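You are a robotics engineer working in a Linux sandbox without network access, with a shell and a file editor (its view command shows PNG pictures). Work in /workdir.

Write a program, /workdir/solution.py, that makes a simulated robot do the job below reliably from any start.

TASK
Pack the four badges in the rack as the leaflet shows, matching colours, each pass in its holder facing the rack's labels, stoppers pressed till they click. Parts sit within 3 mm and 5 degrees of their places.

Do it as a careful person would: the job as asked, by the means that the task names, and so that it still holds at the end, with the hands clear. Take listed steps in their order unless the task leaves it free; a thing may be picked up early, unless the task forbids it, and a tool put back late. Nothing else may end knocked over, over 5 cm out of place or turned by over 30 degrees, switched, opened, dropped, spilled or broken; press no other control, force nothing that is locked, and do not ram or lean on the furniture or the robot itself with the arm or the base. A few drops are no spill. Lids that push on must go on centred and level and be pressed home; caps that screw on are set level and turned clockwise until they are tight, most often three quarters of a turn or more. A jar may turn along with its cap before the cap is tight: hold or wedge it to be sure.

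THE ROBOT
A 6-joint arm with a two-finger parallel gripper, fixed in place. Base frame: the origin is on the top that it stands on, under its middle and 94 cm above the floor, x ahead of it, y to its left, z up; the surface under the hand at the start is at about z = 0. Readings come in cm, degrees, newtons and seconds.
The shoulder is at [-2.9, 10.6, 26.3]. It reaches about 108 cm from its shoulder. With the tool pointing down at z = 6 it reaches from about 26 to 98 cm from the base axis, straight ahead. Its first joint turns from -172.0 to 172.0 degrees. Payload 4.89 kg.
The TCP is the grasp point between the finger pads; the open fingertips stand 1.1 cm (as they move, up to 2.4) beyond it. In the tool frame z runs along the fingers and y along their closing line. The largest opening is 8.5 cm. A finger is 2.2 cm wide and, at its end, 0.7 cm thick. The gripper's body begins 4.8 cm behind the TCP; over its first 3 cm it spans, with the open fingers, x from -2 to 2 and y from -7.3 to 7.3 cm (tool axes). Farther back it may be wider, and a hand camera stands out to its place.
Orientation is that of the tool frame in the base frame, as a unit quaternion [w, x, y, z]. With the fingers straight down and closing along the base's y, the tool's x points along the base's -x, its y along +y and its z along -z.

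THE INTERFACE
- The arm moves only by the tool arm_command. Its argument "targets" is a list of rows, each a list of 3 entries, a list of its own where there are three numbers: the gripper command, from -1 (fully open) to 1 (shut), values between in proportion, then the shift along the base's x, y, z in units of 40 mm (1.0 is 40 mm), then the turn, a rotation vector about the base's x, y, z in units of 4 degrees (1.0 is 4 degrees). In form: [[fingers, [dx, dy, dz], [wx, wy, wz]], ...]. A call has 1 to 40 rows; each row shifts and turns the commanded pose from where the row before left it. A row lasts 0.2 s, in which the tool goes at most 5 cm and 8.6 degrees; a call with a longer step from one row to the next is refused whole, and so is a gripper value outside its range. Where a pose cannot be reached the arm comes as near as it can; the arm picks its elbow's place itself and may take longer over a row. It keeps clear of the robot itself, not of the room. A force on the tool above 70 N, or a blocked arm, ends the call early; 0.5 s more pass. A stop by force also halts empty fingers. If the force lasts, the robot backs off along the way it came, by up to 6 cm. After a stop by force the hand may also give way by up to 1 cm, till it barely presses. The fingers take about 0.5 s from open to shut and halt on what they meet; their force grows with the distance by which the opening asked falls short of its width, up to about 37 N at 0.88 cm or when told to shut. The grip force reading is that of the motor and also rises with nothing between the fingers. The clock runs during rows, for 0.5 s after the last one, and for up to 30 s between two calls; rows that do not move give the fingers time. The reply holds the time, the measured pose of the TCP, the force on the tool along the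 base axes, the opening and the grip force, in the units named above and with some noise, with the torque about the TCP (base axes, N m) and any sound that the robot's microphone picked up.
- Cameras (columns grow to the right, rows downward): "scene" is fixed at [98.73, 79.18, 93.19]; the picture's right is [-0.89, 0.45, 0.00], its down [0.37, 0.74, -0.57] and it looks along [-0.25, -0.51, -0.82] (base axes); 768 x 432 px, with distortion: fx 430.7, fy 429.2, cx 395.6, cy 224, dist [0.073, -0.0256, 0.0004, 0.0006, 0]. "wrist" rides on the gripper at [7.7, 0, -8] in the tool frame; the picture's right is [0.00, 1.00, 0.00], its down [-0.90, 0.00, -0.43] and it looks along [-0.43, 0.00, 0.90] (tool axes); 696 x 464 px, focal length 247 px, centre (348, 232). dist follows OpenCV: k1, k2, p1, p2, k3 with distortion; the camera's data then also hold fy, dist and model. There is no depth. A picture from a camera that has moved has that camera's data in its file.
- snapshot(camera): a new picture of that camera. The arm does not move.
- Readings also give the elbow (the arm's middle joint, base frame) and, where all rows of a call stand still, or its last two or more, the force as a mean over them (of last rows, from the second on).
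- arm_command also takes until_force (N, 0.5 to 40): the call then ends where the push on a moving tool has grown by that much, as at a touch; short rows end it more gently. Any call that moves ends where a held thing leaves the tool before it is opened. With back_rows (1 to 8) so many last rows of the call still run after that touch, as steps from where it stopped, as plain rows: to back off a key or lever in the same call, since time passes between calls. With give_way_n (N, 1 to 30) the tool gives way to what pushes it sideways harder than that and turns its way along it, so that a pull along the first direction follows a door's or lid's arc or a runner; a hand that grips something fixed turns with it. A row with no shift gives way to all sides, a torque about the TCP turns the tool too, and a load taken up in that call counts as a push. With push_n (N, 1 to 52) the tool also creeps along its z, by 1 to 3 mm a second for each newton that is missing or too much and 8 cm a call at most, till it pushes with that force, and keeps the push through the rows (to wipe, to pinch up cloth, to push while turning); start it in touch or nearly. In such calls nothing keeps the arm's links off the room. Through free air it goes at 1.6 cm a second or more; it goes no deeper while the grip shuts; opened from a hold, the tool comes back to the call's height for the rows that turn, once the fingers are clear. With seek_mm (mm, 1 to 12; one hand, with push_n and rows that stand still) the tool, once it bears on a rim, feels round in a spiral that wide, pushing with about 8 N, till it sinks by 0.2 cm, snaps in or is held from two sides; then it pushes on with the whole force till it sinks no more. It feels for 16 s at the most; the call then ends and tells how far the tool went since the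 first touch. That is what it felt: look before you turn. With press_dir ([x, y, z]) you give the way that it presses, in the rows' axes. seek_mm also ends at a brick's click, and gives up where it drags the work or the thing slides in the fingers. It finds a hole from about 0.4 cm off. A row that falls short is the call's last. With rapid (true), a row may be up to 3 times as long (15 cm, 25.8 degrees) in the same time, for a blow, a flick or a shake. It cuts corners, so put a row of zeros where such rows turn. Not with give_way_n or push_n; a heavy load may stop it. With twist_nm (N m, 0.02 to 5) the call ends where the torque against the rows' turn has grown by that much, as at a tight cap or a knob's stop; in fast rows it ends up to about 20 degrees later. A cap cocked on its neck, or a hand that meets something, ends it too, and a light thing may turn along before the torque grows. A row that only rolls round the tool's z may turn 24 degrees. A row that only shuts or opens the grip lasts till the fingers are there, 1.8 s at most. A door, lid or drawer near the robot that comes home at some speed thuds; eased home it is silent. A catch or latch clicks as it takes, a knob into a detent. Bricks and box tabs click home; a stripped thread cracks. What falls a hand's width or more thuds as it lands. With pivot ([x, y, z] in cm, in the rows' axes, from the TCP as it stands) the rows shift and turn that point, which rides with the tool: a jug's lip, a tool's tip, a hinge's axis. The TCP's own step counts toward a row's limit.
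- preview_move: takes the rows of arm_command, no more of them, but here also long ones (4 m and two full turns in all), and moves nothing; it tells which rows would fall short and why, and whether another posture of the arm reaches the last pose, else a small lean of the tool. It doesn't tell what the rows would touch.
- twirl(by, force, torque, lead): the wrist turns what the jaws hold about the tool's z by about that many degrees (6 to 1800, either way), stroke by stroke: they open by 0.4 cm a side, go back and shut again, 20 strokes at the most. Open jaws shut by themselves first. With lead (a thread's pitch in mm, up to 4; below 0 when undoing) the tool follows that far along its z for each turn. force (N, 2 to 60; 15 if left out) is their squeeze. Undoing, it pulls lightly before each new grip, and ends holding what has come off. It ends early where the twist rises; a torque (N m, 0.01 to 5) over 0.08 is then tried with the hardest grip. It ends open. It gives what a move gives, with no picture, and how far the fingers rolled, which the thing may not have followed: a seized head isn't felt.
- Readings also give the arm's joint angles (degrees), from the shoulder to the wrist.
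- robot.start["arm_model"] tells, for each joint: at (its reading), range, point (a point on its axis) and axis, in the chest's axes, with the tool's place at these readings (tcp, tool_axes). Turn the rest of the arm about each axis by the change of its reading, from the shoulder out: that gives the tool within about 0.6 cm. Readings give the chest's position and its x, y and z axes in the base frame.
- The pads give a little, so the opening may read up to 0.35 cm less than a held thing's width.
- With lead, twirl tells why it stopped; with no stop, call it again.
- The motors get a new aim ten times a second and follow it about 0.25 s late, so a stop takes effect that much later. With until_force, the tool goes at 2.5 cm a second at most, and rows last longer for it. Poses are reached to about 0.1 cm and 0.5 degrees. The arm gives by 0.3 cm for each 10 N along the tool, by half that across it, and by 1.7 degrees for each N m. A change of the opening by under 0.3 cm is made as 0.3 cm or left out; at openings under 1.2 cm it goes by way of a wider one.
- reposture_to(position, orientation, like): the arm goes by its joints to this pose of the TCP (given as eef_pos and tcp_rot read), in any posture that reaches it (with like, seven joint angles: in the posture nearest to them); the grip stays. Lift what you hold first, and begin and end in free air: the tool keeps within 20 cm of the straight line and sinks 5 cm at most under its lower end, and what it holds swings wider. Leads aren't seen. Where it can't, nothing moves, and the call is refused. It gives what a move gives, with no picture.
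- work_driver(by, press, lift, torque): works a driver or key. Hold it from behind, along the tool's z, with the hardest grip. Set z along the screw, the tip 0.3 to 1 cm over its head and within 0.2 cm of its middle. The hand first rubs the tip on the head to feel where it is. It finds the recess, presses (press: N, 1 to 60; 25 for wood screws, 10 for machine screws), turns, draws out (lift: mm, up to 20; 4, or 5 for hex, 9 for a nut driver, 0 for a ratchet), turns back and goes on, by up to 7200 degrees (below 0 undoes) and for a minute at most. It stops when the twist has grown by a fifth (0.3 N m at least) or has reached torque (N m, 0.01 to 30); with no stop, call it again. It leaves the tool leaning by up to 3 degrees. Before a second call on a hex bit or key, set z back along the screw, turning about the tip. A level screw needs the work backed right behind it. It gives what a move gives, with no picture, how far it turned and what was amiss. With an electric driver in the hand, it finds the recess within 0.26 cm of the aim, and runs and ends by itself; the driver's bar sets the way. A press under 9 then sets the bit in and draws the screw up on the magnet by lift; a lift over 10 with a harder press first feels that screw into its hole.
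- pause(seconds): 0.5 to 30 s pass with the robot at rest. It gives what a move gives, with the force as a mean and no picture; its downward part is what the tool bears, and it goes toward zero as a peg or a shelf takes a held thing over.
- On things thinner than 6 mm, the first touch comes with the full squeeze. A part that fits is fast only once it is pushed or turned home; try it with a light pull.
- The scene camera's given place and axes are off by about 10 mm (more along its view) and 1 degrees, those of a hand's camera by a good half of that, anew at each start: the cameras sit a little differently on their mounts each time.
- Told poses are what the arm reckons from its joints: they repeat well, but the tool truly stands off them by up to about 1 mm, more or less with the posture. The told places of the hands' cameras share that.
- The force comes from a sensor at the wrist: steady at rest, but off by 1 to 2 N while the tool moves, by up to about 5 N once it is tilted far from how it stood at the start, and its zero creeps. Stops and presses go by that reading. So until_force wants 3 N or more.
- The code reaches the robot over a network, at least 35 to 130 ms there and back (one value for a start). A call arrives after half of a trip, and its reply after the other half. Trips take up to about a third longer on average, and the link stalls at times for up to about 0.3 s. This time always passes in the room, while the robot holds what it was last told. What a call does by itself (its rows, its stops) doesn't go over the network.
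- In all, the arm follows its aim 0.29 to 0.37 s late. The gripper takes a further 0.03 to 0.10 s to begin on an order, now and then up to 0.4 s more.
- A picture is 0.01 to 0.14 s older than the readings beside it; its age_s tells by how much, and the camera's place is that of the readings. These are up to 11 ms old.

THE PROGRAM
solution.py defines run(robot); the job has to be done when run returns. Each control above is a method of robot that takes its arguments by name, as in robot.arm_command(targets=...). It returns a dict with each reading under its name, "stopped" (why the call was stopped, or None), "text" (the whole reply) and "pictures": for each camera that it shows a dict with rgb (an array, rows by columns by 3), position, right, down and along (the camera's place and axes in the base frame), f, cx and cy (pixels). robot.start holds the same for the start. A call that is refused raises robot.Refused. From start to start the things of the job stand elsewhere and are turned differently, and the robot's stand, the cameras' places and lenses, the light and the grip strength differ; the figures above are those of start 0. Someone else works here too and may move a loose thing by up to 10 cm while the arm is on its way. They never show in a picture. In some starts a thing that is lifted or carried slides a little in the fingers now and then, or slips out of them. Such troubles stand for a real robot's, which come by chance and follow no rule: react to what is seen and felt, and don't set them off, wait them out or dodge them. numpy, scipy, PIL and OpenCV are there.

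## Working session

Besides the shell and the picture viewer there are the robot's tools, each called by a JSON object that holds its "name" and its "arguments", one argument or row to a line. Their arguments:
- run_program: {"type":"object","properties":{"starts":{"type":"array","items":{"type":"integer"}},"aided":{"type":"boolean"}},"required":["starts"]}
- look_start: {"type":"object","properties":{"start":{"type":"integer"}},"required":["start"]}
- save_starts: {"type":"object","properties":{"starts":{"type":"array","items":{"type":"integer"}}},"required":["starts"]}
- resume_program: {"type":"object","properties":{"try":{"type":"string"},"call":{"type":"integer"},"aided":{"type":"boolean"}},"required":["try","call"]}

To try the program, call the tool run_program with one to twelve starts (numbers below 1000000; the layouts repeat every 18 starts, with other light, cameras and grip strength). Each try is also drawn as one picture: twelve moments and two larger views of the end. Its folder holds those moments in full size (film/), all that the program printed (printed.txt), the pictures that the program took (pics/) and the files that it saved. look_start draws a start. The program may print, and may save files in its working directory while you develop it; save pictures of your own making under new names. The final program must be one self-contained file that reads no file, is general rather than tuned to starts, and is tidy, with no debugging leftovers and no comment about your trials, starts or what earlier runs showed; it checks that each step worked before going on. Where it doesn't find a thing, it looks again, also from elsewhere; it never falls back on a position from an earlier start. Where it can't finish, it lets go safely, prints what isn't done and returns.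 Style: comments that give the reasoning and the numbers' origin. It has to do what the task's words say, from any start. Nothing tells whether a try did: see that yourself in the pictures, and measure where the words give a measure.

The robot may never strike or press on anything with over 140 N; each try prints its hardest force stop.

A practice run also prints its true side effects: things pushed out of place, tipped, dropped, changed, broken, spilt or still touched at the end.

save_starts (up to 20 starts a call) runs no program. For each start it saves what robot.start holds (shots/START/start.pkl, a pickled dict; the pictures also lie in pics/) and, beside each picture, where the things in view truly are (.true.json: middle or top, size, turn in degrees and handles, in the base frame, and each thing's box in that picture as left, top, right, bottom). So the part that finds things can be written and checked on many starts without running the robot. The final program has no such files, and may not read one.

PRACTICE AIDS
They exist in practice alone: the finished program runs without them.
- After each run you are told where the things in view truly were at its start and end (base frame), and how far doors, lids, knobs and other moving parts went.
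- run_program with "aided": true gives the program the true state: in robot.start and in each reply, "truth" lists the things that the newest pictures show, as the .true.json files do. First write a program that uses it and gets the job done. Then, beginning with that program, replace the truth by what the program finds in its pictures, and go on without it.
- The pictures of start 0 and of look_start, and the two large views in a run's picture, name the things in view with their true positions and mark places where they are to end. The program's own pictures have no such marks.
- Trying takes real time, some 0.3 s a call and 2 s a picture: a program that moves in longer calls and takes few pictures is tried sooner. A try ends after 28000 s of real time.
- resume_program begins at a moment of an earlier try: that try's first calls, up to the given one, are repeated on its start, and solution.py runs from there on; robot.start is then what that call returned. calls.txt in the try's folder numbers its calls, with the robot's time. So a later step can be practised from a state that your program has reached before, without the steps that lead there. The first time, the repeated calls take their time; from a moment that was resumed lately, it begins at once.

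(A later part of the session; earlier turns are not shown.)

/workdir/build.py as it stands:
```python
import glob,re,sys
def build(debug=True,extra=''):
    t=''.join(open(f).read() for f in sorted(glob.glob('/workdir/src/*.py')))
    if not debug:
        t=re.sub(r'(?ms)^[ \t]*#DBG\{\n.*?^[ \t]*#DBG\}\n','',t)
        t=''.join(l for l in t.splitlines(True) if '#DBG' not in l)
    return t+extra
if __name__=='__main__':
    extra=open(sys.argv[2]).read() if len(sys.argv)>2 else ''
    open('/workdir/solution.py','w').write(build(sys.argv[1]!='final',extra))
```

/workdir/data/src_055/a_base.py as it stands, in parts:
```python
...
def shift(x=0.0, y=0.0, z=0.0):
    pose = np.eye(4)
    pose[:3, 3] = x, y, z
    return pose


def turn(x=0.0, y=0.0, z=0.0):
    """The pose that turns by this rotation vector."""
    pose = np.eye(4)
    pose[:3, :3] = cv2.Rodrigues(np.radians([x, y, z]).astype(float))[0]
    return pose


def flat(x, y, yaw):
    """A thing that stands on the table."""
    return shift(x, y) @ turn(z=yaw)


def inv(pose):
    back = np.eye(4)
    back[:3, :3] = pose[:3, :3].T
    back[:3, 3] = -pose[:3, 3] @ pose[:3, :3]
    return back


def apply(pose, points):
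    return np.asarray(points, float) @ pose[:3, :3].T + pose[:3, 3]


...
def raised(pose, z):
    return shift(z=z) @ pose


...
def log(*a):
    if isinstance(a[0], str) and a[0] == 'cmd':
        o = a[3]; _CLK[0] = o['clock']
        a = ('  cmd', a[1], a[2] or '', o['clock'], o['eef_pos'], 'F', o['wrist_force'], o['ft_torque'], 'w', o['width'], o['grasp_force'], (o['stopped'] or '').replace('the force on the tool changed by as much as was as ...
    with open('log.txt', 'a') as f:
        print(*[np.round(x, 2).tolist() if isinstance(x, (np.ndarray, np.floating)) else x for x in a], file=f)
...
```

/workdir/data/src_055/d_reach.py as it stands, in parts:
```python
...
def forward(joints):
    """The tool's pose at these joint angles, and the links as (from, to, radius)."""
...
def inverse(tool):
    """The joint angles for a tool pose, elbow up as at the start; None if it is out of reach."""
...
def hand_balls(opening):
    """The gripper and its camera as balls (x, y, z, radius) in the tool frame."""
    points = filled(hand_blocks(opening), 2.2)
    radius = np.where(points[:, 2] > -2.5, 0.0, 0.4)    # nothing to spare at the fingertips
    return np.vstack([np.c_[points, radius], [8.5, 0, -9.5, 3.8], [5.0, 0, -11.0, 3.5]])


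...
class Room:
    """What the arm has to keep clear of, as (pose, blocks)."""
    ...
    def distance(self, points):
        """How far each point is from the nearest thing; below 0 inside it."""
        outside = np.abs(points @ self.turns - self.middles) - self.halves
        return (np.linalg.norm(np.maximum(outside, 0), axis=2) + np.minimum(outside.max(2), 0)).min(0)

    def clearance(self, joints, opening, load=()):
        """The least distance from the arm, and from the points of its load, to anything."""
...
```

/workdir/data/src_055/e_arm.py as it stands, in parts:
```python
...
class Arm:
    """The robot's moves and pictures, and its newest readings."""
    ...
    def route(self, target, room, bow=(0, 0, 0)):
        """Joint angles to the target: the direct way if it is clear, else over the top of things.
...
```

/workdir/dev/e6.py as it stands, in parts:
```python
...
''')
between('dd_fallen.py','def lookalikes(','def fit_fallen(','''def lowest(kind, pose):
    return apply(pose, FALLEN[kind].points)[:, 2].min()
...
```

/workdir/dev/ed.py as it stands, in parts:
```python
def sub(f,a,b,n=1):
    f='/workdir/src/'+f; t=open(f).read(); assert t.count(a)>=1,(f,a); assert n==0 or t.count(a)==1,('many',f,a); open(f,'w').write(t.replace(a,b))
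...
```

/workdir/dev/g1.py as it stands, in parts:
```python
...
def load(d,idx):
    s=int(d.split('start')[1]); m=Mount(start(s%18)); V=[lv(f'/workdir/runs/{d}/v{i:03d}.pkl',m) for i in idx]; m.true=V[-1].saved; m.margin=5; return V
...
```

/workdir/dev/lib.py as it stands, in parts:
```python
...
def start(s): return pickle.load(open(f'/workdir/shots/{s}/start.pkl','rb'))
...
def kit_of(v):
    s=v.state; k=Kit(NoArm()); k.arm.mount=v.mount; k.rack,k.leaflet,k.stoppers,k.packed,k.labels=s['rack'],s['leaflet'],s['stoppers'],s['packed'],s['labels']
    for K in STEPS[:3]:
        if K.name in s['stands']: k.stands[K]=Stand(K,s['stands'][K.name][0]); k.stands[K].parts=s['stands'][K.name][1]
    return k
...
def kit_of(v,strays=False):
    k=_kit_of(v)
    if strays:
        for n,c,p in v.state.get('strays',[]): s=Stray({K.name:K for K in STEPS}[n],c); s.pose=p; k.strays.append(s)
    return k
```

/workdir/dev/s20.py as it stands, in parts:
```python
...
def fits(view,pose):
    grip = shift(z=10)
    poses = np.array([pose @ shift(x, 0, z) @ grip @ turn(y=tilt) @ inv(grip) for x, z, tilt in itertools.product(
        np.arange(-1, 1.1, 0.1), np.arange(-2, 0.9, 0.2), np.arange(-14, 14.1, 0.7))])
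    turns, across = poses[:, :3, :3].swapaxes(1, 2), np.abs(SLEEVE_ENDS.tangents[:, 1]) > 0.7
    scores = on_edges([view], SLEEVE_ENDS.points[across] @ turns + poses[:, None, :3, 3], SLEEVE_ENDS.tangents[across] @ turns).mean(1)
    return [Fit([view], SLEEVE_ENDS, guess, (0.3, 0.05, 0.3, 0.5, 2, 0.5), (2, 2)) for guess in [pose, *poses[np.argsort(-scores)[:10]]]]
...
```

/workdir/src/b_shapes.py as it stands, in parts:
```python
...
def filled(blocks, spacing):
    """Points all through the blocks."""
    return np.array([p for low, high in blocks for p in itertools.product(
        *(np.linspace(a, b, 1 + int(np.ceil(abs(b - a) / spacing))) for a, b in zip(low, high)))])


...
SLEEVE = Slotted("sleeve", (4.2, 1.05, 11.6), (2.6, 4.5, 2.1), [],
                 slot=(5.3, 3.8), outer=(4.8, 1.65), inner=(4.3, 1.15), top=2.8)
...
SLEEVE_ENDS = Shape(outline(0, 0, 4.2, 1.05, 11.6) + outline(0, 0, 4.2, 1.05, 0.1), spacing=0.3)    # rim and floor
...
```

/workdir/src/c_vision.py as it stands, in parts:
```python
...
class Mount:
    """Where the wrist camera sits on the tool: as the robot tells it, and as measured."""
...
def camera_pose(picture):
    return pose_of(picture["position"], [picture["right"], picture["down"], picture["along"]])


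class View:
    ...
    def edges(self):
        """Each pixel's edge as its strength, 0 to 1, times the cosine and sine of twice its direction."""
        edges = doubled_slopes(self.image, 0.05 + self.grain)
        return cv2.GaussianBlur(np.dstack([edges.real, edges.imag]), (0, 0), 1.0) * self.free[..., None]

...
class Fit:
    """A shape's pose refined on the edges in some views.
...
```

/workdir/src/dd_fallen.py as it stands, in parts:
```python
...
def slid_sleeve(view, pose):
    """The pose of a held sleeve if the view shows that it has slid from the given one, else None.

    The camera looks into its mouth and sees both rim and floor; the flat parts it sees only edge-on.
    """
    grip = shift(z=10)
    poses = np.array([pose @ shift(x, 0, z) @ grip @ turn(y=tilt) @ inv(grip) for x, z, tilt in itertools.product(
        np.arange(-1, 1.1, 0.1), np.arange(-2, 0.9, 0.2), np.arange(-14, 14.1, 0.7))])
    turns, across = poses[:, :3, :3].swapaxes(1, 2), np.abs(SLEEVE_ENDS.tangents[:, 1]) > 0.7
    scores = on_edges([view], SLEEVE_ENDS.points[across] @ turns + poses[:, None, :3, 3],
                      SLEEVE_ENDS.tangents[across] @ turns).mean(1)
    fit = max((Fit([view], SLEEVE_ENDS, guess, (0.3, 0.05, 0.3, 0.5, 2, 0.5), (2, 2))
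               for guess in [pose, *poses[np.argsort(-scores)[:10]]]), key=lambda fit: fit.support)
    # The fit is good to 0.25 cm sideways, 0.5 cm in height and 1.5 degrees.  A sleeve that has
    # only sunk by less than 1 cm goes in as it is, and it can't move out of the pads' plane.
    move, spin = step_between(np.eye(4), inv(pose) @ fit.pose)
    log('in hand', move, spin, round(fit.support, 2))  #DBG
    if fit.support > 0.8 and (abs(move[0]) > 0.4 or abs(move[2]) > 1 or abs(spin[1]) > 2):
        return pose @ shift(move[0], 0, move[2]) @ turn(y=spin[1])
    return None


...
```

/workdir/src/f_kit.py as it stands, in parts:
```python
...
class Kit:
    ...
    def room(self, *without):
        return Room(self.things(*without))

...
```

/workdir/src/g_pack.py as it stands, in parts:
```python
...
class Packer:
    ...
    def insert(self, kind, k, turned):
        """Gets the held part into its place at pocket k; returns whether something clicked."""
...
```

```bash
cd /workdir/dev; python - <<'E'
from ed import *
sub('dd_fallen.py','''    fit = max((Fit([view], SLEEVE_ENDS, guess, (0.3, 0.05, 0.3, 0.5, 2, 0.5), (2, 2))
               for guess in [pose, *poses[np.argsort(-scores)[:10]]]), key=lambda fit: fit.support)
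''','''    fits = [Fit([view], SLEEVE_ENDS, guess, (0.3, 0.05, 0.3, 0.5, 2, 0.5), (2, 2))
            for guess in [pose, *poses[np.argsort(-scores)[:10]]]]
    # The rack's edges show through it, so another pose has to match one more of its four short edges.
    fit = max(fits, key=lambda fit: fit.support + 0.25 * (fit is fits[0]))
''')
E
cat ../src/d_reach.py; sed -n 60,143p ../src/a_base.py; grep -n "430.6\|426.4" ../runs/056_start189/calls.txt | cut -c1-1500
```

```text
# ------------------------------------------------------------------------------- reaching

# The arm's build, read off robot.start["arm_model"]: where its first two axes cross, its
# links' lengths and the ranges of its six joints, each less a few degrees.  Turned farther
# right than the first range allows, the arm would be caught behind the robot's own mast.
SHOULDER = np.array([6.0, 0.0, 26.3])
UPPER_ARM, FOREARM, WRIST_SIDE, WRIST_OUT, HAND = 42.5, 39.2, 13.4, 10.0, 24.2
JOINT_RANGES = np.array([(-118, 168), (-93, 110), (8, 162), (-64, 271), (15, 165), (-174, 174)])


def reach_of(pose):
    return np.linalg.norm(pose[:3, 3] - SHOULDER)


def azimuth_of(pose):
    return np.degrees(np.arctan2(pose[1, 3], pose[0, 3] - SHOULDER[0]))


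def in_range(joints, spare=0):
    return ((joints - spare > JOINT_RANGES[:, 0]) & (joints + spare < JOINT_RANGES[:, 1])).all()


def cross(a, b):
    return np.array([a[1] * b[2] - a[2] * b[1], a[2] * b[0] - a[0] * b[2], a[0] * b[1] - a[1] * b[0]])


def forward(joints):
    """The tool's pose at these joint angles, and the links as (from, to, radius)."""
    base, shoulder, elbow, pitch, swing, roll = np.radians(joints)
    out = np.array([np.cos(base), np.sin(base), 0])
    side = cross(UP, out)
    bend = SHOULDER + UPPER_ARM * (out * np.sin(shoulder) + UP * np.cos(shoulder))
    wrist = bend + FOREARM * (out * np.sin(shoulder + elbow) + UP * np.cos(shoulder + elbow))
    link = out * np.cos(shoulder + elbow - pitch) - UP * np.sin(shoulder + elbow - pitch)
    z = side * np.cos(swing) + cross(side, link) * np.sin(swing)
    x = -link * np.cos(roll) + cross(link, z) * np.sin(roll)
    knuckle = wrist + WRIST_SIDE * side + WRIST_OUT * link
    tool = shift(*knuckle + HAND * z)
    tool[:3, :3] = np.c_[x, cross(z, x), z]
    # The radii are those at which the arm reports a touch; at the upper arm's end that is wider than it looks.
    return tool, [(SHOULDER + 13.8 * side, bend + 13.8 * side, 4.5), (bend + 9 * side, bend + 15 * side, 8.5),
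                  (bend + 2 * side, bend + 9 * side, 5.8), (bend, wrist, 3.9),
                  (wrist - 1.3 * side, wrist + WRIST_SIDE * side, 4.0),
                  (knuckle - 12 * link, knuckle, 4.0), (knuckle - 2 * z, knuckle + 13.5 * z, 4.0)]


def inverse(tool):
    """The joint angles for a tool pose, elbow up as at the start; None if it is out of reach."""
    x, z = tool[:3, 0], tool[:3, 2]
    knuckle = tool[:3, 3] - HAND * z - SHOULDER
    radius = np.hypot(*knuckle[:2])
    if radius < WRIST_SIDE + 3:
        return None
    base = np.arctan2(knuckle[1], knuckle[0]) - np.arcsin(WRIST_SIDE / radius)
    out = np.array([np.cos(base), np.sin(base), 0])
    side = cross(UP, out)
    link = cross(z, side) / max(np.linalg.norm(cross(z, side)), 1e-9)
    a, b = (knuckle - WRIST_OUT * link) @ out, (knuckle - WRIST_OUT * link)[2]
    elbow = np.arccos(np.clip((a * a + b * b - UPPER_ARM ** 2 - FOREARM ** 2) / (2 * UPPER_ARM * FOREARM), -1, 1))
    shoulder = np.arctan2(a, b) - np.arctan2(FOREARM * np.sin(elbow), UPPER_ARM + FOREARM * np.cos(elbow))
    joints = np.degrees([base, shoulder, elbow, shoulder + elbow - np.arctan2(-link[2], link @ out),
                         np.arccos(z @ side), np.arctan2(x @ cross(link, z), -x @ link)])
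    return joints if in_range(joints) else None


@functools.lru_cache(maxsize=None)
def hand_balls(opening):
    """The gripper and its camera as balls (x, y, z, radius) in the tool frame."""
    points = filled(hand_blocks(opening), 2.2)
    radius = np.where(points[:, 2] > -2.5, 0.0, 0.4)    # nothing to spare at the fingertips
    return np.vstack([np.c_[points, radius], [8.5, 0, -9.5, 3.8], [5.0, 0, -11.0, 3.5]])


# The robot's own plate and the mast on it, measured in pictures, and the table.
FIXTURES = [(np.eye(4), [block(0, -4, 15.5, 19, 0, 10.3), block(-9, -16, 5, 5, 0, 120),
                         block(0, 0, 300, 300, -9, 0)])]


class Room:
    """What the arm has to keep clear of, as (pose, blocks)."""

    def __init__(self, things):
        things = [(inv(pose), b) for pose, blocks in [*FIXTURES, *things] for b in blocks]
        self.turns = np.array([back[:3, :3].T for back, _ in things])
        self.middles = np.array([np.mean(b, 0) - back[:3, 3] for back, b in things])[:, None]
        self.halves = np.array([np.subtract(b[1], b[0]) / 2 for _, b in things])[:, None]

    def distance(self, points):
        """How far each point is from the nearest thing; below 0 inside it."""
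        outside = np.abs(points @ self.turns - self.middles) - self.halves
        return (np.linalg.norm(np.maximum(outside, 0), axis=2) + np.minimum(outside.max(2), 0)).min(0)

    def clearance(self, joints, opening, load=()):
        """The least distance from the arm, and from the points of its load, to anything."""
        tool, links = forward(joints)
        hand = np.vstack([hand_balls(opening), np.c_[np.reshape(load, (-1, 3)), np.zeros(len(load))]])
        points, radii = [apply(tool, hand[:, :3])], [hand[:, 3]]
        column = np.linalg.norm(points[0] - points[0].clip([*SHOULDER[:2], 0], SHOULDER), axis=1) - 8
        for a, b, radius in links:
            points.append(np.linspace(a, b, 2 + int(np.linalg.norm(b - a) / 2.5)))
            radii.append(np.full(len(points[-1]), radius))
        return min((self.distance(np.vstack(points)) - np.concatenate(radii)).min(), (column - radii[0]).min())

    def swings(self, bases, spare=0.3):
        """Whether the shoulder's housing stays clear while the first joint turns through these angles.

        It sticks out 22 cm to the arm's left, at the height of the leaflet's top.
        """
        angles = np.radians(np.linspace(min(bases), max(bases), 2 + int(np.ptp(bases) / 3)) + 90)
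        return self.distance(SHOULDER + 15.8 * np.c_[np.cos(angles), np.sin(angles), 0 * angles]).min() > 6 + spare

    def admits(self, tools, opening, spare=0.3):
        """Whether the arm reaches all these tool poses, touching nothing, with travel left for corrections."""
        joints = [inverse(tool) for tool in tools]
        return (all(q is not None and in_range(q, np.array([4, 4, 9, 4, 10, 4])) for q in joints)
                and np.ptp(joints, axis=0)[5] < 150 and all(self.clearance(q, opening) > spare for q in joints)
                and self.swings([q[0] for q in joints]))


def grasps(hold, most):
    """Tool poses, in the thing's frame, for a grip on its top edge; the upright ones first.

    A grip on the faces leaves the hand free to lean in their plane, which adds up to 14 cm of reach.
    """
    for lean in sorted(range(-most, most + 1, 5), key=abs):
        corner = 1.1 * abs(np.sin(np.radians(lean)))    # a leaning fingertip's corner goes lower
        for flip in (0, 180):
            yield (shift(z=hold.top - hold.depth + corner) @ turn(y=lean) @ turn(z=flip) @ DOWN
                   @ shift(z=-finger_tip(hold.width)))


def pokes(point, lean):
    """Tool poses that put the shut fingertips down on a point, with the hand leaning every way."""
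    tips = corners_of(*block(0, 0, 1.1, 0.7, finger_tip(0), finger_tip(0)))
    for bearing, roll in itertools.product(range(0, 360 if lean else 1, 45), range(0, 360, 30)):
        tool = turn(z=bearing) @ turn(y=lean) @ turn(z=roll) @ DOWN
        corners = apply(tool, tips)
        yield shift(*point - corners[corners[:, 2] < corners[:, 2].min() + 0.05].mean(0)) @ tool


def grasps_by_ends():
    """(tool pose in a stopper's frame, hold) across its length, from all round; the deepest first.

    Held so, it rolls over as the hand leans, and the fingers need no room beside it.
    """
    hold = ACROSS[STOPPER]
    return [(rolled(angle) @ shift(z=0.85 - depth) @ turn(z=flip) @ DOWN @ shift(z=-finger_tip(hold.width)), hold)
            for depth in (0.5, 0.1, -0.3) for angle in range(0, 360, 10) for flip in (-90, 90)]


def grasps_fallen(kind):
    """(tool pose in the part's frame, hold) for a fallen part, the handiest first: on its faces from
    a side edge, or across its width from a face.  The hand leans from the part's top by 40 degrees or more."""
    leans = sorted(range(40, 141, 10), key=lambda lean: abs(lean - 58))
    ways = [(kind.hold, 90, kind.size[0] - kind.hold.depth)]
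    if kind in ACROSS:
        ways.append((ACROSS[kind], 0, ACROSS[kind].top - ACROSS[kind].depth))
    for (hold, bearing, tips), share, lean in itertools.product(ways, (0.74, 0.9, 0.42, 0.16), leans):
        corner = 1.1 * abs(np.cos(np.radians(lean)))
        for side, flip in itertools.product((0, 180), repeat=2):
            yield (turn(z=bearing + side) @ shift(0, tips + corner, share * kind.size[2]) @ turn(x=-lean)
                   @ turn(z=90 + flip) @ DOWN @ shift(z=-finger_tip(hold.width))), hold
    return np.asarray(points, float) @ pose[:3, :3].T + pose[:3, 3]


def yaw_of(pose):
    return np.degrees(np.arctan2(pose[1, 0], pose[0, 0]))


def step_between(a, b):
    """The shift and the rotation vector, in base axes, that take pose a to pose b."""
    return b[:3, 3] - a[:3, 3], Rotation.from_matrix(b[:3, :3] @ a[:3, :3].T).as_rotvec(degrees=True)


def gap(a, b):
    """How far two poses are apart: (cm, degrees)."""
    return tuple(np.linalg.norm(part) for part in step_between(a, b))


def between(a, b, t):
    move, spin = step_between(a, b)
    pose = turn(*spin * t) @ a
    pose[:3, 3] = a[:3, 3] + move * t
    return pose


def raised(pose, z):
    return shift(z=z) @ pose


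def unit(vectors):
    return vectors / (np.linalg.norm(vectors, axis=-1, keepdims=True) + 1e-12)


def above(tool, distance):
    """The tool drawn back, as steeply up as the plane of its pads allows."""
    return shift(*distance * unit(UP - tool[2, 1] * tool[:3, 1])) @ tool


def pose_of(position, columns):
    pose = shift(*position)
    u, _, v = np.linalg.svd(np.array(columns, float).T)
    pose[:3, :3] = u @ v
    return pose


# Fingers straight down, closing along y; the camera is then on the -x side and looks towards +x.
DOWN = np.diag([-1.0, 1.0, -1.0, 1.0])
#DBG{
import pickle, time
_LOG = []; _N = [0]; _TRUTH = [None]; _TAG = ['']
def log(*a):
    if isinstance(a[0], str) and a[0] == 'cmd':
        o = a[3]; _CLK[0] = o['clock']
        a = ('  cmd', a[1], a[2] or '', o['clock'], o['eef_pos'], 'F', o['wrist_force'], o['ft_torque'], 'w', o['width'], o['grasp_force'], (o['stopped'] or '').replace('the force on the tool changed by as much as was asked; the commanded pose now lies on the row\'s line, as far along as the tool got', 'touch'), o.get('heard', ''))
    with open('log.txt', 'a') as f:
        print(*[np.round(x, 2).tolist() if isinstance(x, (np.ndarray, np.floating)) else x for x in a], file=f)
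_CLK = [0]
def keep(view, shot):
    view.number = _N[0]; _N[0] += 1; _TRUTH[0] = shot.get('truth'); view.truth = _TRUTH[0]
    pic = dict(shot['pictures']['wrist']); pic['rgb'] = cv2.imencode('.png', pic['rgb'])[1]
    pickle.dump(dict(picture=pic, width=view.opening, truth=view.truth, mount=view.mount.true, tag=_TAG[0], state=state()), open('v%03d.pkl' % view.number, 'wb'))
    log('look', view.number, _TAG[0], view.tool[:3, 3])
    return view
_HELD = []; _P = [None]; _LAST = [None]
def in_hand(arm):
    if _HELD and arm.reply.get('truth'):
        _TRUTH[0] = arm.reply['truth']; pose = arm.pose @ inv(_HELD[1]); T = tparts(_HELD[0]); c = apply(pose, (0, 0, _HELD[2] / 2))
        if T:
            t = min(T, key=lambda t: np.linalg.norm(t[1][:3, 3] - c))[0]; off = apply(inv(pose), t['centre']) - (0, 0, _HELD[2] / 2)
            if _LAST[0] is not None and (np.abs(off - _LAST[0])[[0, 2]].max() > 0.25): log('! hand', _CLK[0], arm.pose[2, 3].round(), off, 'tilt', t['tilt'], t['foot_top_z'], 'w', arm.opening, arm.reply['stopped'] or '', arm.reply.get('heard', ''))
            _LAST[0] = off
    else: _LAST[0] = None
def state():
    if _P[0] is None: return None
    k = _P[0].kit
    return dict(rack=k.rack, leaflet=k.leaflet, stands={K.name: (s.pose, dict(s.parts)) for K, s in k.stands.items()}, stoppers=list(k.stoppers), strays=[(s.kind.name, s.colour, s.pose) for s in k.strays], packed=list(k.packed), labels=k.labels, grasp=_P[0].grasp)
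def xyy(T): return np.array([T[0, 3], T[1, 3], yaw_of(T)])
def tparts(kind):
    return [(t, shift(*t['centre'])) for t in _TRUTH[0] or [] if [k for k in ('stand', 'stopper', 'sleeve', 'bundle', 'pass', '') if k in t['name']][0] == kind]
def tcheck(label, kind, pose, height):
    c = apply(pose, (0, 0, height / 2)); T = tparts(kind)
    if T:
        t = min(T, key=lambda t: np.linalg.norm(t[1][:3, 3] - c))[0]
        log('TRUE', label, t['name'], 'off', apply(inv(pose), t['centre']) - (0, 0, height / 2), 'yaw', round(float((t['yaw'] + 180 - yaw_of(pose) + 180) % 360 - 180), 1), 'tilt', t['tilt'], t['foot_top_z'])
#DBG}
129:129 426.4 s arm_command
130:130 430.6 s arm_command
```

```bash
cd /workdir/dev; python - <<'E'
from g1 import *
v,=load('056_start189',[47]); s=v.state; g=s['grasp']; print(g, v.tool, inverse(v.tool))
part=v.tool@inv(g); print(part)
for yaw in range(0,360,45):
    pass
w=load('056_start189',[48])[0]
import ast
L=open('/workdir/runs/056_start189/log.txt').read().split('\n')
print([l for l in L if 'stand up' in l])
# the berth's yaw is not logged: try the four that give the logged end position
for yaw in np.arange(0,360,1):
    t=raised(flat(70.06,-19.21,yaw)@g,5)
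    if np.linalg.norm(t[:2,3]-np.array([70.62,-18.75])+np.array([.56,-.64]))<.05 or np.linalg.norm(t[:2,3]-np.array([70.62,-18.75])-np.array([.56,-.64]))<.05: print(yaw,t[:3,3],inverse(t))
E
grep -n "fell short\|falls short" -r ../runs/0[45]*/log.txt | cut -c1-200
```

```text
[[ 0.    1.    0.   -0.  ]
 [ 0.5  -0.   -0.87  1.1 ]
 [-0.87  0.   -0.5   9.2 ]
 [ 0.    0.    0.    1.  ]] [[ -0.61   0.71  -0.35  69.52]
 [  0.62   0.71   0.35 -24.54]
 [  0.49  -0.    -0.87   2.17]
 [  0.     0.     0.     1.  ]] [-34.34  58.03  63.86  92.67  84.86   9.43]
[[  0.71  -0.     0.71  63.03]
 [  0.71   0.01  -0.71 -18.04]
 [ -0.     1.     0.01   1.  ]
 [  0.     0.     0.     1.  ]]
['== stand up sleeve [63.14, -17.94, 1.05] 0.0 grasp [0.0, 0.65, 8.58] lean 90.0', '== stand up sleeve [70.06, -19.21, 0.0] 1.0 grasp [0.0, 1.04, 9.16] lean 60.0', '== stand up sleeve [70.06, -19.21, 0.0] 1.0 grasp [-0.0, -1.08, 9.32] lean 50.0']
0 [ 70.06 -18.11  14.2 ] [ -9.53  46.17  98.92 161.05 148.58  71.48]
1 [ 70.04 -18.11  14.2 ] [ -9.59  46.25  99.47 163.32 148.28  69.53]
2 [ 70.02 -18.11  14.2 ] [ -9.66  46.32  99.99 165.55 147.94  67.62]
260 [ 71.14 -19.4   14.2 ] None
261 [ 71.15 -19.38  14.2 ] None
262 [ 71.15 -19.36  14.2 ] None
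358 [ 70.1  -18.11  14.2 ] [ -9.43  46.05  97.78 156.42 149.1   75.42]
359 [ 70.08 -18.11  14.2 ] [ -9.48  46.11  98.36 158.75 148.86  73.44]
../runs/040_start103/log.txt:862:! insert the arm fell short of its aim
../runs/040_start103/log.txt:865:! setback the arm fell short of its aim
../runs/040_start103/log.txt:868:TROUBLE the arm fell short of its aim
../runs/056_start189/log.txt:322:! setback the arm fell short of its aim
```

```bash
cd /workdir/dev; python - <<'E'
from g1 import *
v,=load('056_start189',[47]); s=v.state; g=s['grasp']
t=raised(flat(70.06,-19.21,0)@g,5)
def selfd(q,op=8.5):
    tool,links=forward(q); H=hand_balls(op); P=apply(tool,H[:,:3])
    return [round(float((np.linalg.norm(P[:,None]-np.linspace(a,b,30),axis=2).min(1)-H[:,3]-r).min()),1) for a,b,r in links]
k=kit_of(v); room=k.room()
for z in (0,3,7,10,15):
    q=inverse(raised(t,z)); print(z,q,selfd(q),room.clearance(q,8.5))
a=shift(70.62,-18.75,21.27)@turn(2.87,3.56,1.13)@shift(*-t[:3,3])@t; print(inverse(a),selfd(inverse(a)))
class R: start=start(9)
arm=Arm(R); p=raised(v.tool,13.6); x,y,z,w=Rotation.from_matrix(p[:3,:3]).as_quat(); arm.reply=dict(arm.reply,eef_pos=p[:3,3],tcp_rot=[w,x,y,z],width=8.38); arm.reply['joint angles']=np.insert(inverse(p),2,0); arm.load=apply(inv(g),filled([SLEEVE.body],2.5))
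for q in arm.route(t,room): print(q,forward(q)[0][:3,3],selfd(q)[3:6])
E
sed -n 850,863p ../runs/040_start103/log.txt | cut -c1-200
```

```text
0 [ -9.53  46.17  98.92 161.05 148.58  71.48] [42.0, 36.8, 38.6, 1.8, 1.5, 6.5, -2.7] 1.5679835395802026
3 [ -9.53  42.88  99.05 157.89 148.58  71.48] [42.2, 37.2, 38.7, 1.8, 1.5, 6.5, -2.7] 3.2782730853231303
7 [ -9.53  38.72  98.73 153.41 148.58  71.48] [42.3, 37.3, 38.9, 1.8, 1.5, 6.5, -2.7] 6.519119147938471
10 [ -9.53  35.79  98.13 149.88 148.58  71.48] [42.4, 37.3, 38.9, 1.8, 1.5, 6.5, -2.7] 8.33365143649573
15 [ -9.53  31.35  96.43 143.74 148.58  71.48] [42.6, 37.4, 39.0, 1.8, 1.5, 6.5, -2.7] 11.499999999999998
[-10.52  38.15  96.94 149.32 145.9   68.77] [42.9, 37.8, 39.4, 2.3, 2.0, 6.5, -2.7]
[-34.34  47.87  56.93  75.58  84.86   9.43] [ 69.59 -24.59  18.87] [13.4, 6.7, 5.7]
[-34.34  46.59  54.56  71.94  84.86   9.43] [ 69.52 -24.54  22.  ] [13.4, 6.7, 5.7]
[-32.69  46.02  57.5   77.31  89.11  13.56] [ 69.81 -24.58  20.53] [13.1, 6.7, 5.8]
[-31.03  45.44  60.44  82.68  93.36  17.7 ] [ 70.15 -24.61  19.25] [12.7, 6.8, 5.8]
[-29.38  44.86  63.37  88.05  97.6   21.84] [ 70.54 -24.63  18.2 ] [12.0, 6.9, 5.8]
[-27.73  44.28  66.31  93.42 101.85  25.97] [ 70.94 -24.61  17.36] [11.2, 7.0, 5.9]
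[-26.07  43.7   69.24  98.79 106.1   30.11] [ 71.34 -24.52  16.75] [10.3, 7.0, 5.9]
[-24.42  43.13  72.18 104.16 110.35  34.25] [ 71.72 -24.36  16.37] [9.5, 7.1, 6.0]
[-22.76  42.55  75.12 109.53 114.6   38.38] [ 72.06 -24.11  16.21] [8.7, 7.1, 6.1]
[-21.11  41.97  78.05 114.9  118.85  42.52] [ 72.32 -23.76  16.28] [7.8, 7.1, 6.1]
[-19.46  41.39  80.99 120.26 123.09  46.66] [ 72.49 -23.29  16.56] [6.9, 6.8, 6.2]
[-17.8   40.81  83.92 125.63 127.34  50.79] [ 72.54 -22.71  17.05] [5.9, 5.8, 6.3]
[-16.15  40.24  86.86 131.   131.59  54.93] [ 72.43 -22.01  17.73] [5.0, 4.9, 6.3]
[-14.49  39.66  89.79 136.37 135.84  59.07] [ 72.15 -21.19  18.58] [4.2, 4.0, 6.4]
[-12.84  39.08  92.73 141.74 140.09  63.2 ] [ 71.68 -20.26  19.59] [3.3, 3.1, 6.4]
[-11.19  38.5   95.67 147.11 144.34  67.34] [ 70.99 -19.23  20.74] [2.6, 2.3, 6.5]
[ -9.53  37.92  98.6  152.48 148.58  71.48] [ 70.06 -18.11  22.  ] [1.8, 1.5, 6.5]
[ -9.53  42.05  98.76 156.77 148.58  71.48] [ 70.2  -18.13  18.1 ] [1.8, 1.5, 6.5]
[ -9.53  46.17  98.92 161.05 148.58  71.48] [ 70.06 -18.11  14.2 ] [1.8, 1.5, 6.5]
      lag [0.03, 0.02, -0.0] [-0.07, -0.24, -0.23]
look 85 over pocket [84.96, 45.0, 28.19]
TRUE carried sleeve stopper off [0.09, -0.02, 0.05] yaw -180.0 tilt 0 [24.8, 26.5]
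check [0.08, 0.07, 0.03] 0.72 0.61
  cmd 22 {'until_force': 6} 842.6 [84.98, 44.93, 18.13] F [-0.4, 0.8, 0.1] [-0.15, -0.06, 0.04] w 2.08 36.5  
      lag [-0.02, 0.01, -0.05] [0.01, -0.22, 0.23]
   foot (0, 0, 14.8) [0.02, 0.01, 14.75]
  cmd 17 {'until_force': 4} 846.7 [84.99, 44.9, 15.84] F [-0.4, 1.0, 0.6] [-0.21, -0.05, 0.03] w 2.08 36.0  
      lag [-0.01, -0.01, 0.01] [0.01, -0.22, 0.23]
   foot (0, 0, 12.450000000000001) [-0.01, -0.0, 12.46]
  cmd 18 {'until_force': 28} 851.0 [85.16, 44.93, 15.5] F [-2.6, -0.5, 26.9] [-0.19, 0.12, -0.04] w 2.08 35.9  snap
      lag [0.16, 0.02, 1.66] [0.34, -0.46, 0.03]
! insert the arm fell short of its aim
  cmd 14  854.6 [85.05, 44.89, 26.48] F [-1.1, 0.8, -0.5] [-0.15, -0.15, 0.01] w 2.08 35.5  
```

```bash
cd /workdir/dev; cat > s22.py <<'E'
from g1 import *
def selfd(q,op=8.5):
    tool,links=forward(q); H=hand_balls(op); P=apply(tool,H[:,:3])
    return min(float((np.linalg.norm(P[:,None]-np.linspace(a,b,30),axis=2).min(1)-H[:,3]-r).min()) for a,b,r in links[:5])
m=Mount(start(0)); R=[]
for f in sorted(glob.glob('/workdir/runs/0[345]*/v[0-9]*.pkl')):
    o=pickle.load(open(f,'rb')); t=camera_pose(o['picture'])@inv(m.told); q=inverse(t)
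    if q is not None: R.append((selfd(q,np.ceil(o['width']*2)/2),f[14:],o['tag'],q))
R.sort(key=lambda r:r[0]); print(len(R))
for r in R[:25]: print(round(r[0],1),*r[1:])
E
time python s22.py
```

```text
10892
-2.3 055_start158/v067.pkl hover [ 54.93  38.92  99.93 103.75 144.27 -45.67]
-2.2 055_start158/v068.pkl gripped pass [ 54.83  44.02 100.07 109.68 143.97 -46.14]
-1.2 042_start118/v222.pkl set down [ 14.73  56.32  87.36 120.14 146.68 -62.49]
-1.2 042_start118/v183.pkl set down [ 14.67  56.21  87.65 120.55 146.48 -62.64]
0.5 043_start118/v064.pkl set down [ 12.65  53.31  90.92 129.41 138.29 -70.52]
2.0 042_start118/v168.pkl hover [ 10.02  46.05  94.5  131.71 131.26 -76.41]
2.0 042_start118/v169.pkl gripped stopper [ 10.03  50.72  94.01 135.92 131.24 -76.41]
2.4 042_start118/v194.pkl hover [ 11.02  45.42  94.27 131.61 128.66 -76.  ]
2.4 038_start79/v066.pkl set down [  13.41   75.64   50.76  154.65  145.1  -123.18]
2.5 042_start118/v195.pkl gripped stopper [ 10.86  50.04  93.82 135.62 128.26 -76.23]
2.8 035_start2/v033.pkl set down [  5.31  63.21  50.96  61.28 123.66 -22.87]
3.8 034_start4/v046.pkl track bundle [-112.36  -57.47  143.52   85.76   90.11 -108.12]
4.1 035_start7/v045.pkl set down [  5.65  55.61  59.52  82.19 114.07 -32.14]
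4.5 054_start128/v002.pkl over pocket [  30.7    44.58   70.84  132.13  138.25 -112.13]
4.6 054_start128/v003.pkl placed pass [  30.7    49.23   72.98  138.35  138.02 -111.36]
4.6 056_start174/v123.pkl over pocket [ 35.51   7.81 105.75  98.5  110.35 -51.73]
4.6 056_start174/v126.pkl over pocket [ 35.49   7.86 105.64  98.59 110.35 -51.81]
4.6 032_start30/v086.pkl over pocket [ 35.54   7.88 106.19  99.18 110.33 -51.72]
4.6 052_start120/v085.pkl over pocket [ 35.51   7.89 105.62  98.36 110.31 -52.04]
4.6 032_start30/v089.pkl placed stopper [ 35.66  14.32 113.03 112.26 110.27 -51.52]
4.6 056_start174/v127.pkl placed stopper [ 35.49  14.25 112.52 111.6  110.26 -51.53]
4.6 040_start102/v083.pkl over pocket [ 35.42   7.91 105.71  98.45 110.28 -52.14]
4.6 040_start102/v087.pkl placed stopper [ 35.47  14.11 112.56 111.34 110.2  -51.36]
4.6 052_start120/v089.pkl placed stopper [ 35.11  13.78 113.07 111.8  110.24 -52.07]
4.6 052_start120/v088.pkl over pocket [ 34.85   7.24 106.46  98.8  110.24 -52.38]
real	0m42.314s
user	0m28.161s
sys	0m4.003s
```

```bash
cd /workdir/dev; python - <<'E'
from g1 import *
def sd(q,op):
    tool,links=forward(q); H=hand_balls(op); P=apply(tool,H[:,:3]); out=[]
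    for a,b,r in links[3:5]:
        d=np.linalg.norm(P[:,None]-np.linspace(a,b,30),axis=2).min(1)-H[:,3]-r; out.append((d.min().round(1),H[d.argmin()].round(1).tolist(),d[-2:].round(1).tolist(),d[:-2].min().round(1)))
    return out
for q,op in (([54.9,38.9,99.9,103.75,144.3,-45.7],2.5),([14.7,56.3,87.4,120.1,146.7,-62.5],8.5),([-10.52,38.15,96.94,149.32,145.9,68.77],8.5),([-9.53,46.17,98.92,161.05,148.58,71.48],8.5),([13.41,75.64,50.76,154.65,145.1,-123.18],8.5)):
    print(q,*sd(q,op),sep='\n   ')
E
```

```text
[54.9, 38.9, 99.9, 103.75, 144.3, -45.7]
   (np.float64(-1.9), [8.5, 0.0, -9.5, 3.8], [-1.9, 0.7], np.float64(7.1))
   (np.float64(-2.3), [8.5, 0.0, -9.5, 3.8], [-2.3, 0.6], np.float64(7.0))
[14.7, 56.3, 87.4, 120.1, 146.7, -62.5]
   (np.float64(-0.7), [8.5, 0.0, -9.5, 3.8], [-0.7, 1.1], np.float64(5.7))
   (np.float64(-1.2), [8.5, 0.0, -9.5, 3.8], [-1.2, 1.0], np.float64(5.5))
[-10.52, 38.15, 96.94, 149.32, 145.9, 68.77]
   (np.float64(2.3), [-2.0, -7.1, -9.0, 0.4], [9.6, 7.4], np.float64(2.3))
   (np.float64(2.0), [-2.0, -7.1, -9.0, 0.4], [8.5, 6.4], np.float64(2.0))
[-9.53, 46.17, 98.92, 161.05, 148.58, 71.48]
   (np.float64(1.8), [-2.0, -7.1, -9.0, 0.4], [9.3, 7.1], np.float64(1.8))
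   (np.float64(1.5), [-2.0, -7.1, -9.0, 0.4], [8.5, 6.3], np.float64(1.5))
[13.41, 75.64, 50.76, 154.65, 145.1, -123.18]
   (np.float64(2.7), [0.0, 7.1, -9.0, 0.4], [7.4, 6.0], np.float64(2.7))
   (np.float64(2.3), [2.0, 7.1, -9.0, 0.4], [7.1, 5.9], np.float64(2.3))
```

```bash
cd /workdir/dev; python - <<'E'
from ed import *
sub('d_reach.py','''        return min((self.distance(np.vstack(points)) - np.concatenate(radii)).min(), (column - radii[0]).min())
''','''        # The robot halts where the palm's corners come within 6.5 cm of the wrist's axis.
        palm = apply(tool, [(x, y, -9) for x in (-2, 2) for y in (-7.1, 7.1)])
        wrist = np.linalg.norm(palm[:, None] - points[5], axis=2).min() - 6.5
        return min((self.distance(np.vstack(points)) - np.concatenate(radii)).min(), (column - radii[0]).min(), wrist)
''')
E
python - <<'E'
from g1 import *
r=Room([])
for q in ([54.9,38.9,99.9,103.75,144.3,-45.7],[-10.52,38.15,96.94,149.32,145.9,68.77],[-9.53,46.17,98.92,161.05,148.58,71.48],[13.41,55.64,50.76,154.65,145.1,-123.18],[0,20,90,110,90,0],[0,20,90,110,90,90]): print(r.clearance(np.array(q),8.5))
E
(NOISE=0.25 timeout 560 python sim.py 0 1 2 3 4 5 6 7 8 > /tmp/sa.txt 2>&1 &  NOISE=0.25 timeout 560 python sim.py 9 10 11 12 13 14 15 16 17 > /tmp/sb.txt 2>&1; wait); cut -c1-200 /tmp/sa.txt /tmp/sb.txt | grep -v "^All four"
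```

```text
5.7610352592619805
-0.13507709531779977
-0.6164749335912569
0.1750479691911755
10.678547668531241
8.980713807831991
0|2644|h14.4 l6.4 T0|4s
1|2757|h16.9 l3.1 T1|5s|study B 1|slide B [-2,-8,-30] [5,-4] L0|slide B [-2,8,30] [5,-4] L0
2|2712|h4.3 l2.1 T0|5s|study S 1|slide S [-2,-6,0] [5,-5] L0|slide S [2,6,-0] [5,-5] L0
3|3004|h1.2 l-0.2 T32|7s|drag stopper [83,-67,1] L40|drag stopper [83,-67,1] L40|drag stopper [83,-66,1] L40|drag stopper [82,-66,1] L40|drag stopper [82,-66,1] L40|drag stopper [82,-66,1] L40|fetch s
4|2687|h44.7 l11.6 T1|4s
5|2838|h18.6 l0.8 T14|13s|rolls 4 35 4 17|study B 1|slide B [1,-2,-60] [5,-4] L15|slide B [-2,0,60] [7,-4] L10
6|2639|h6.6 l3.6 T0|5s
7|2849|h14.2 l0.2 T12|7s|slide S [-1,-2,15] [-5,-5] L0|slide S [1,2,-15] [-5,-5] L0|fetch stopper [98,42,-130] to [77,26,-40] [1,-0,165] L30
8|2666|h15.1 l4.8 T0|4s
9|2796|h3.5 l0.7 T3|9s|study B 1|slide B [-2,-12,-45] [6,-4] L15|slide B [-7,10,45] [6,-4] L15
10|2663|h3.9 l5.3 T2|5s
11|2689|h15.5 l6.6 T1|5s
12|2645|h7.9 l8.1 T1|5s
13|2736|h17.5 l1.9 T21|8s|study B 1|slide B [5,-4,-30] [7,-4] L0|slide B [-6,1,30] [7,-4] L0
14|2761|h4.6 l0.4 T23|4s|fetch stopper [103,20,-11] to [67,22,124] [-3,-1,30] L35
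15|2682|h3.2 l4.5 T0|4s
16|2715|h14.7 l5.4 T1|5s|study B 1|slide B [3,-3,-15] [5,-4] L0|slide B [-3,2,15] [5,-4] L0
17|2809|h15.7 l2.5 T0|4s|study B 1|slide B [0,-2,-30] [-5,-4] L0|slide B [-1,1,30] [-5,-4] L0
```

```bash
cd /workdir; cp -r src data/src_056; python build.py dbg
```

```text
(no output)
```

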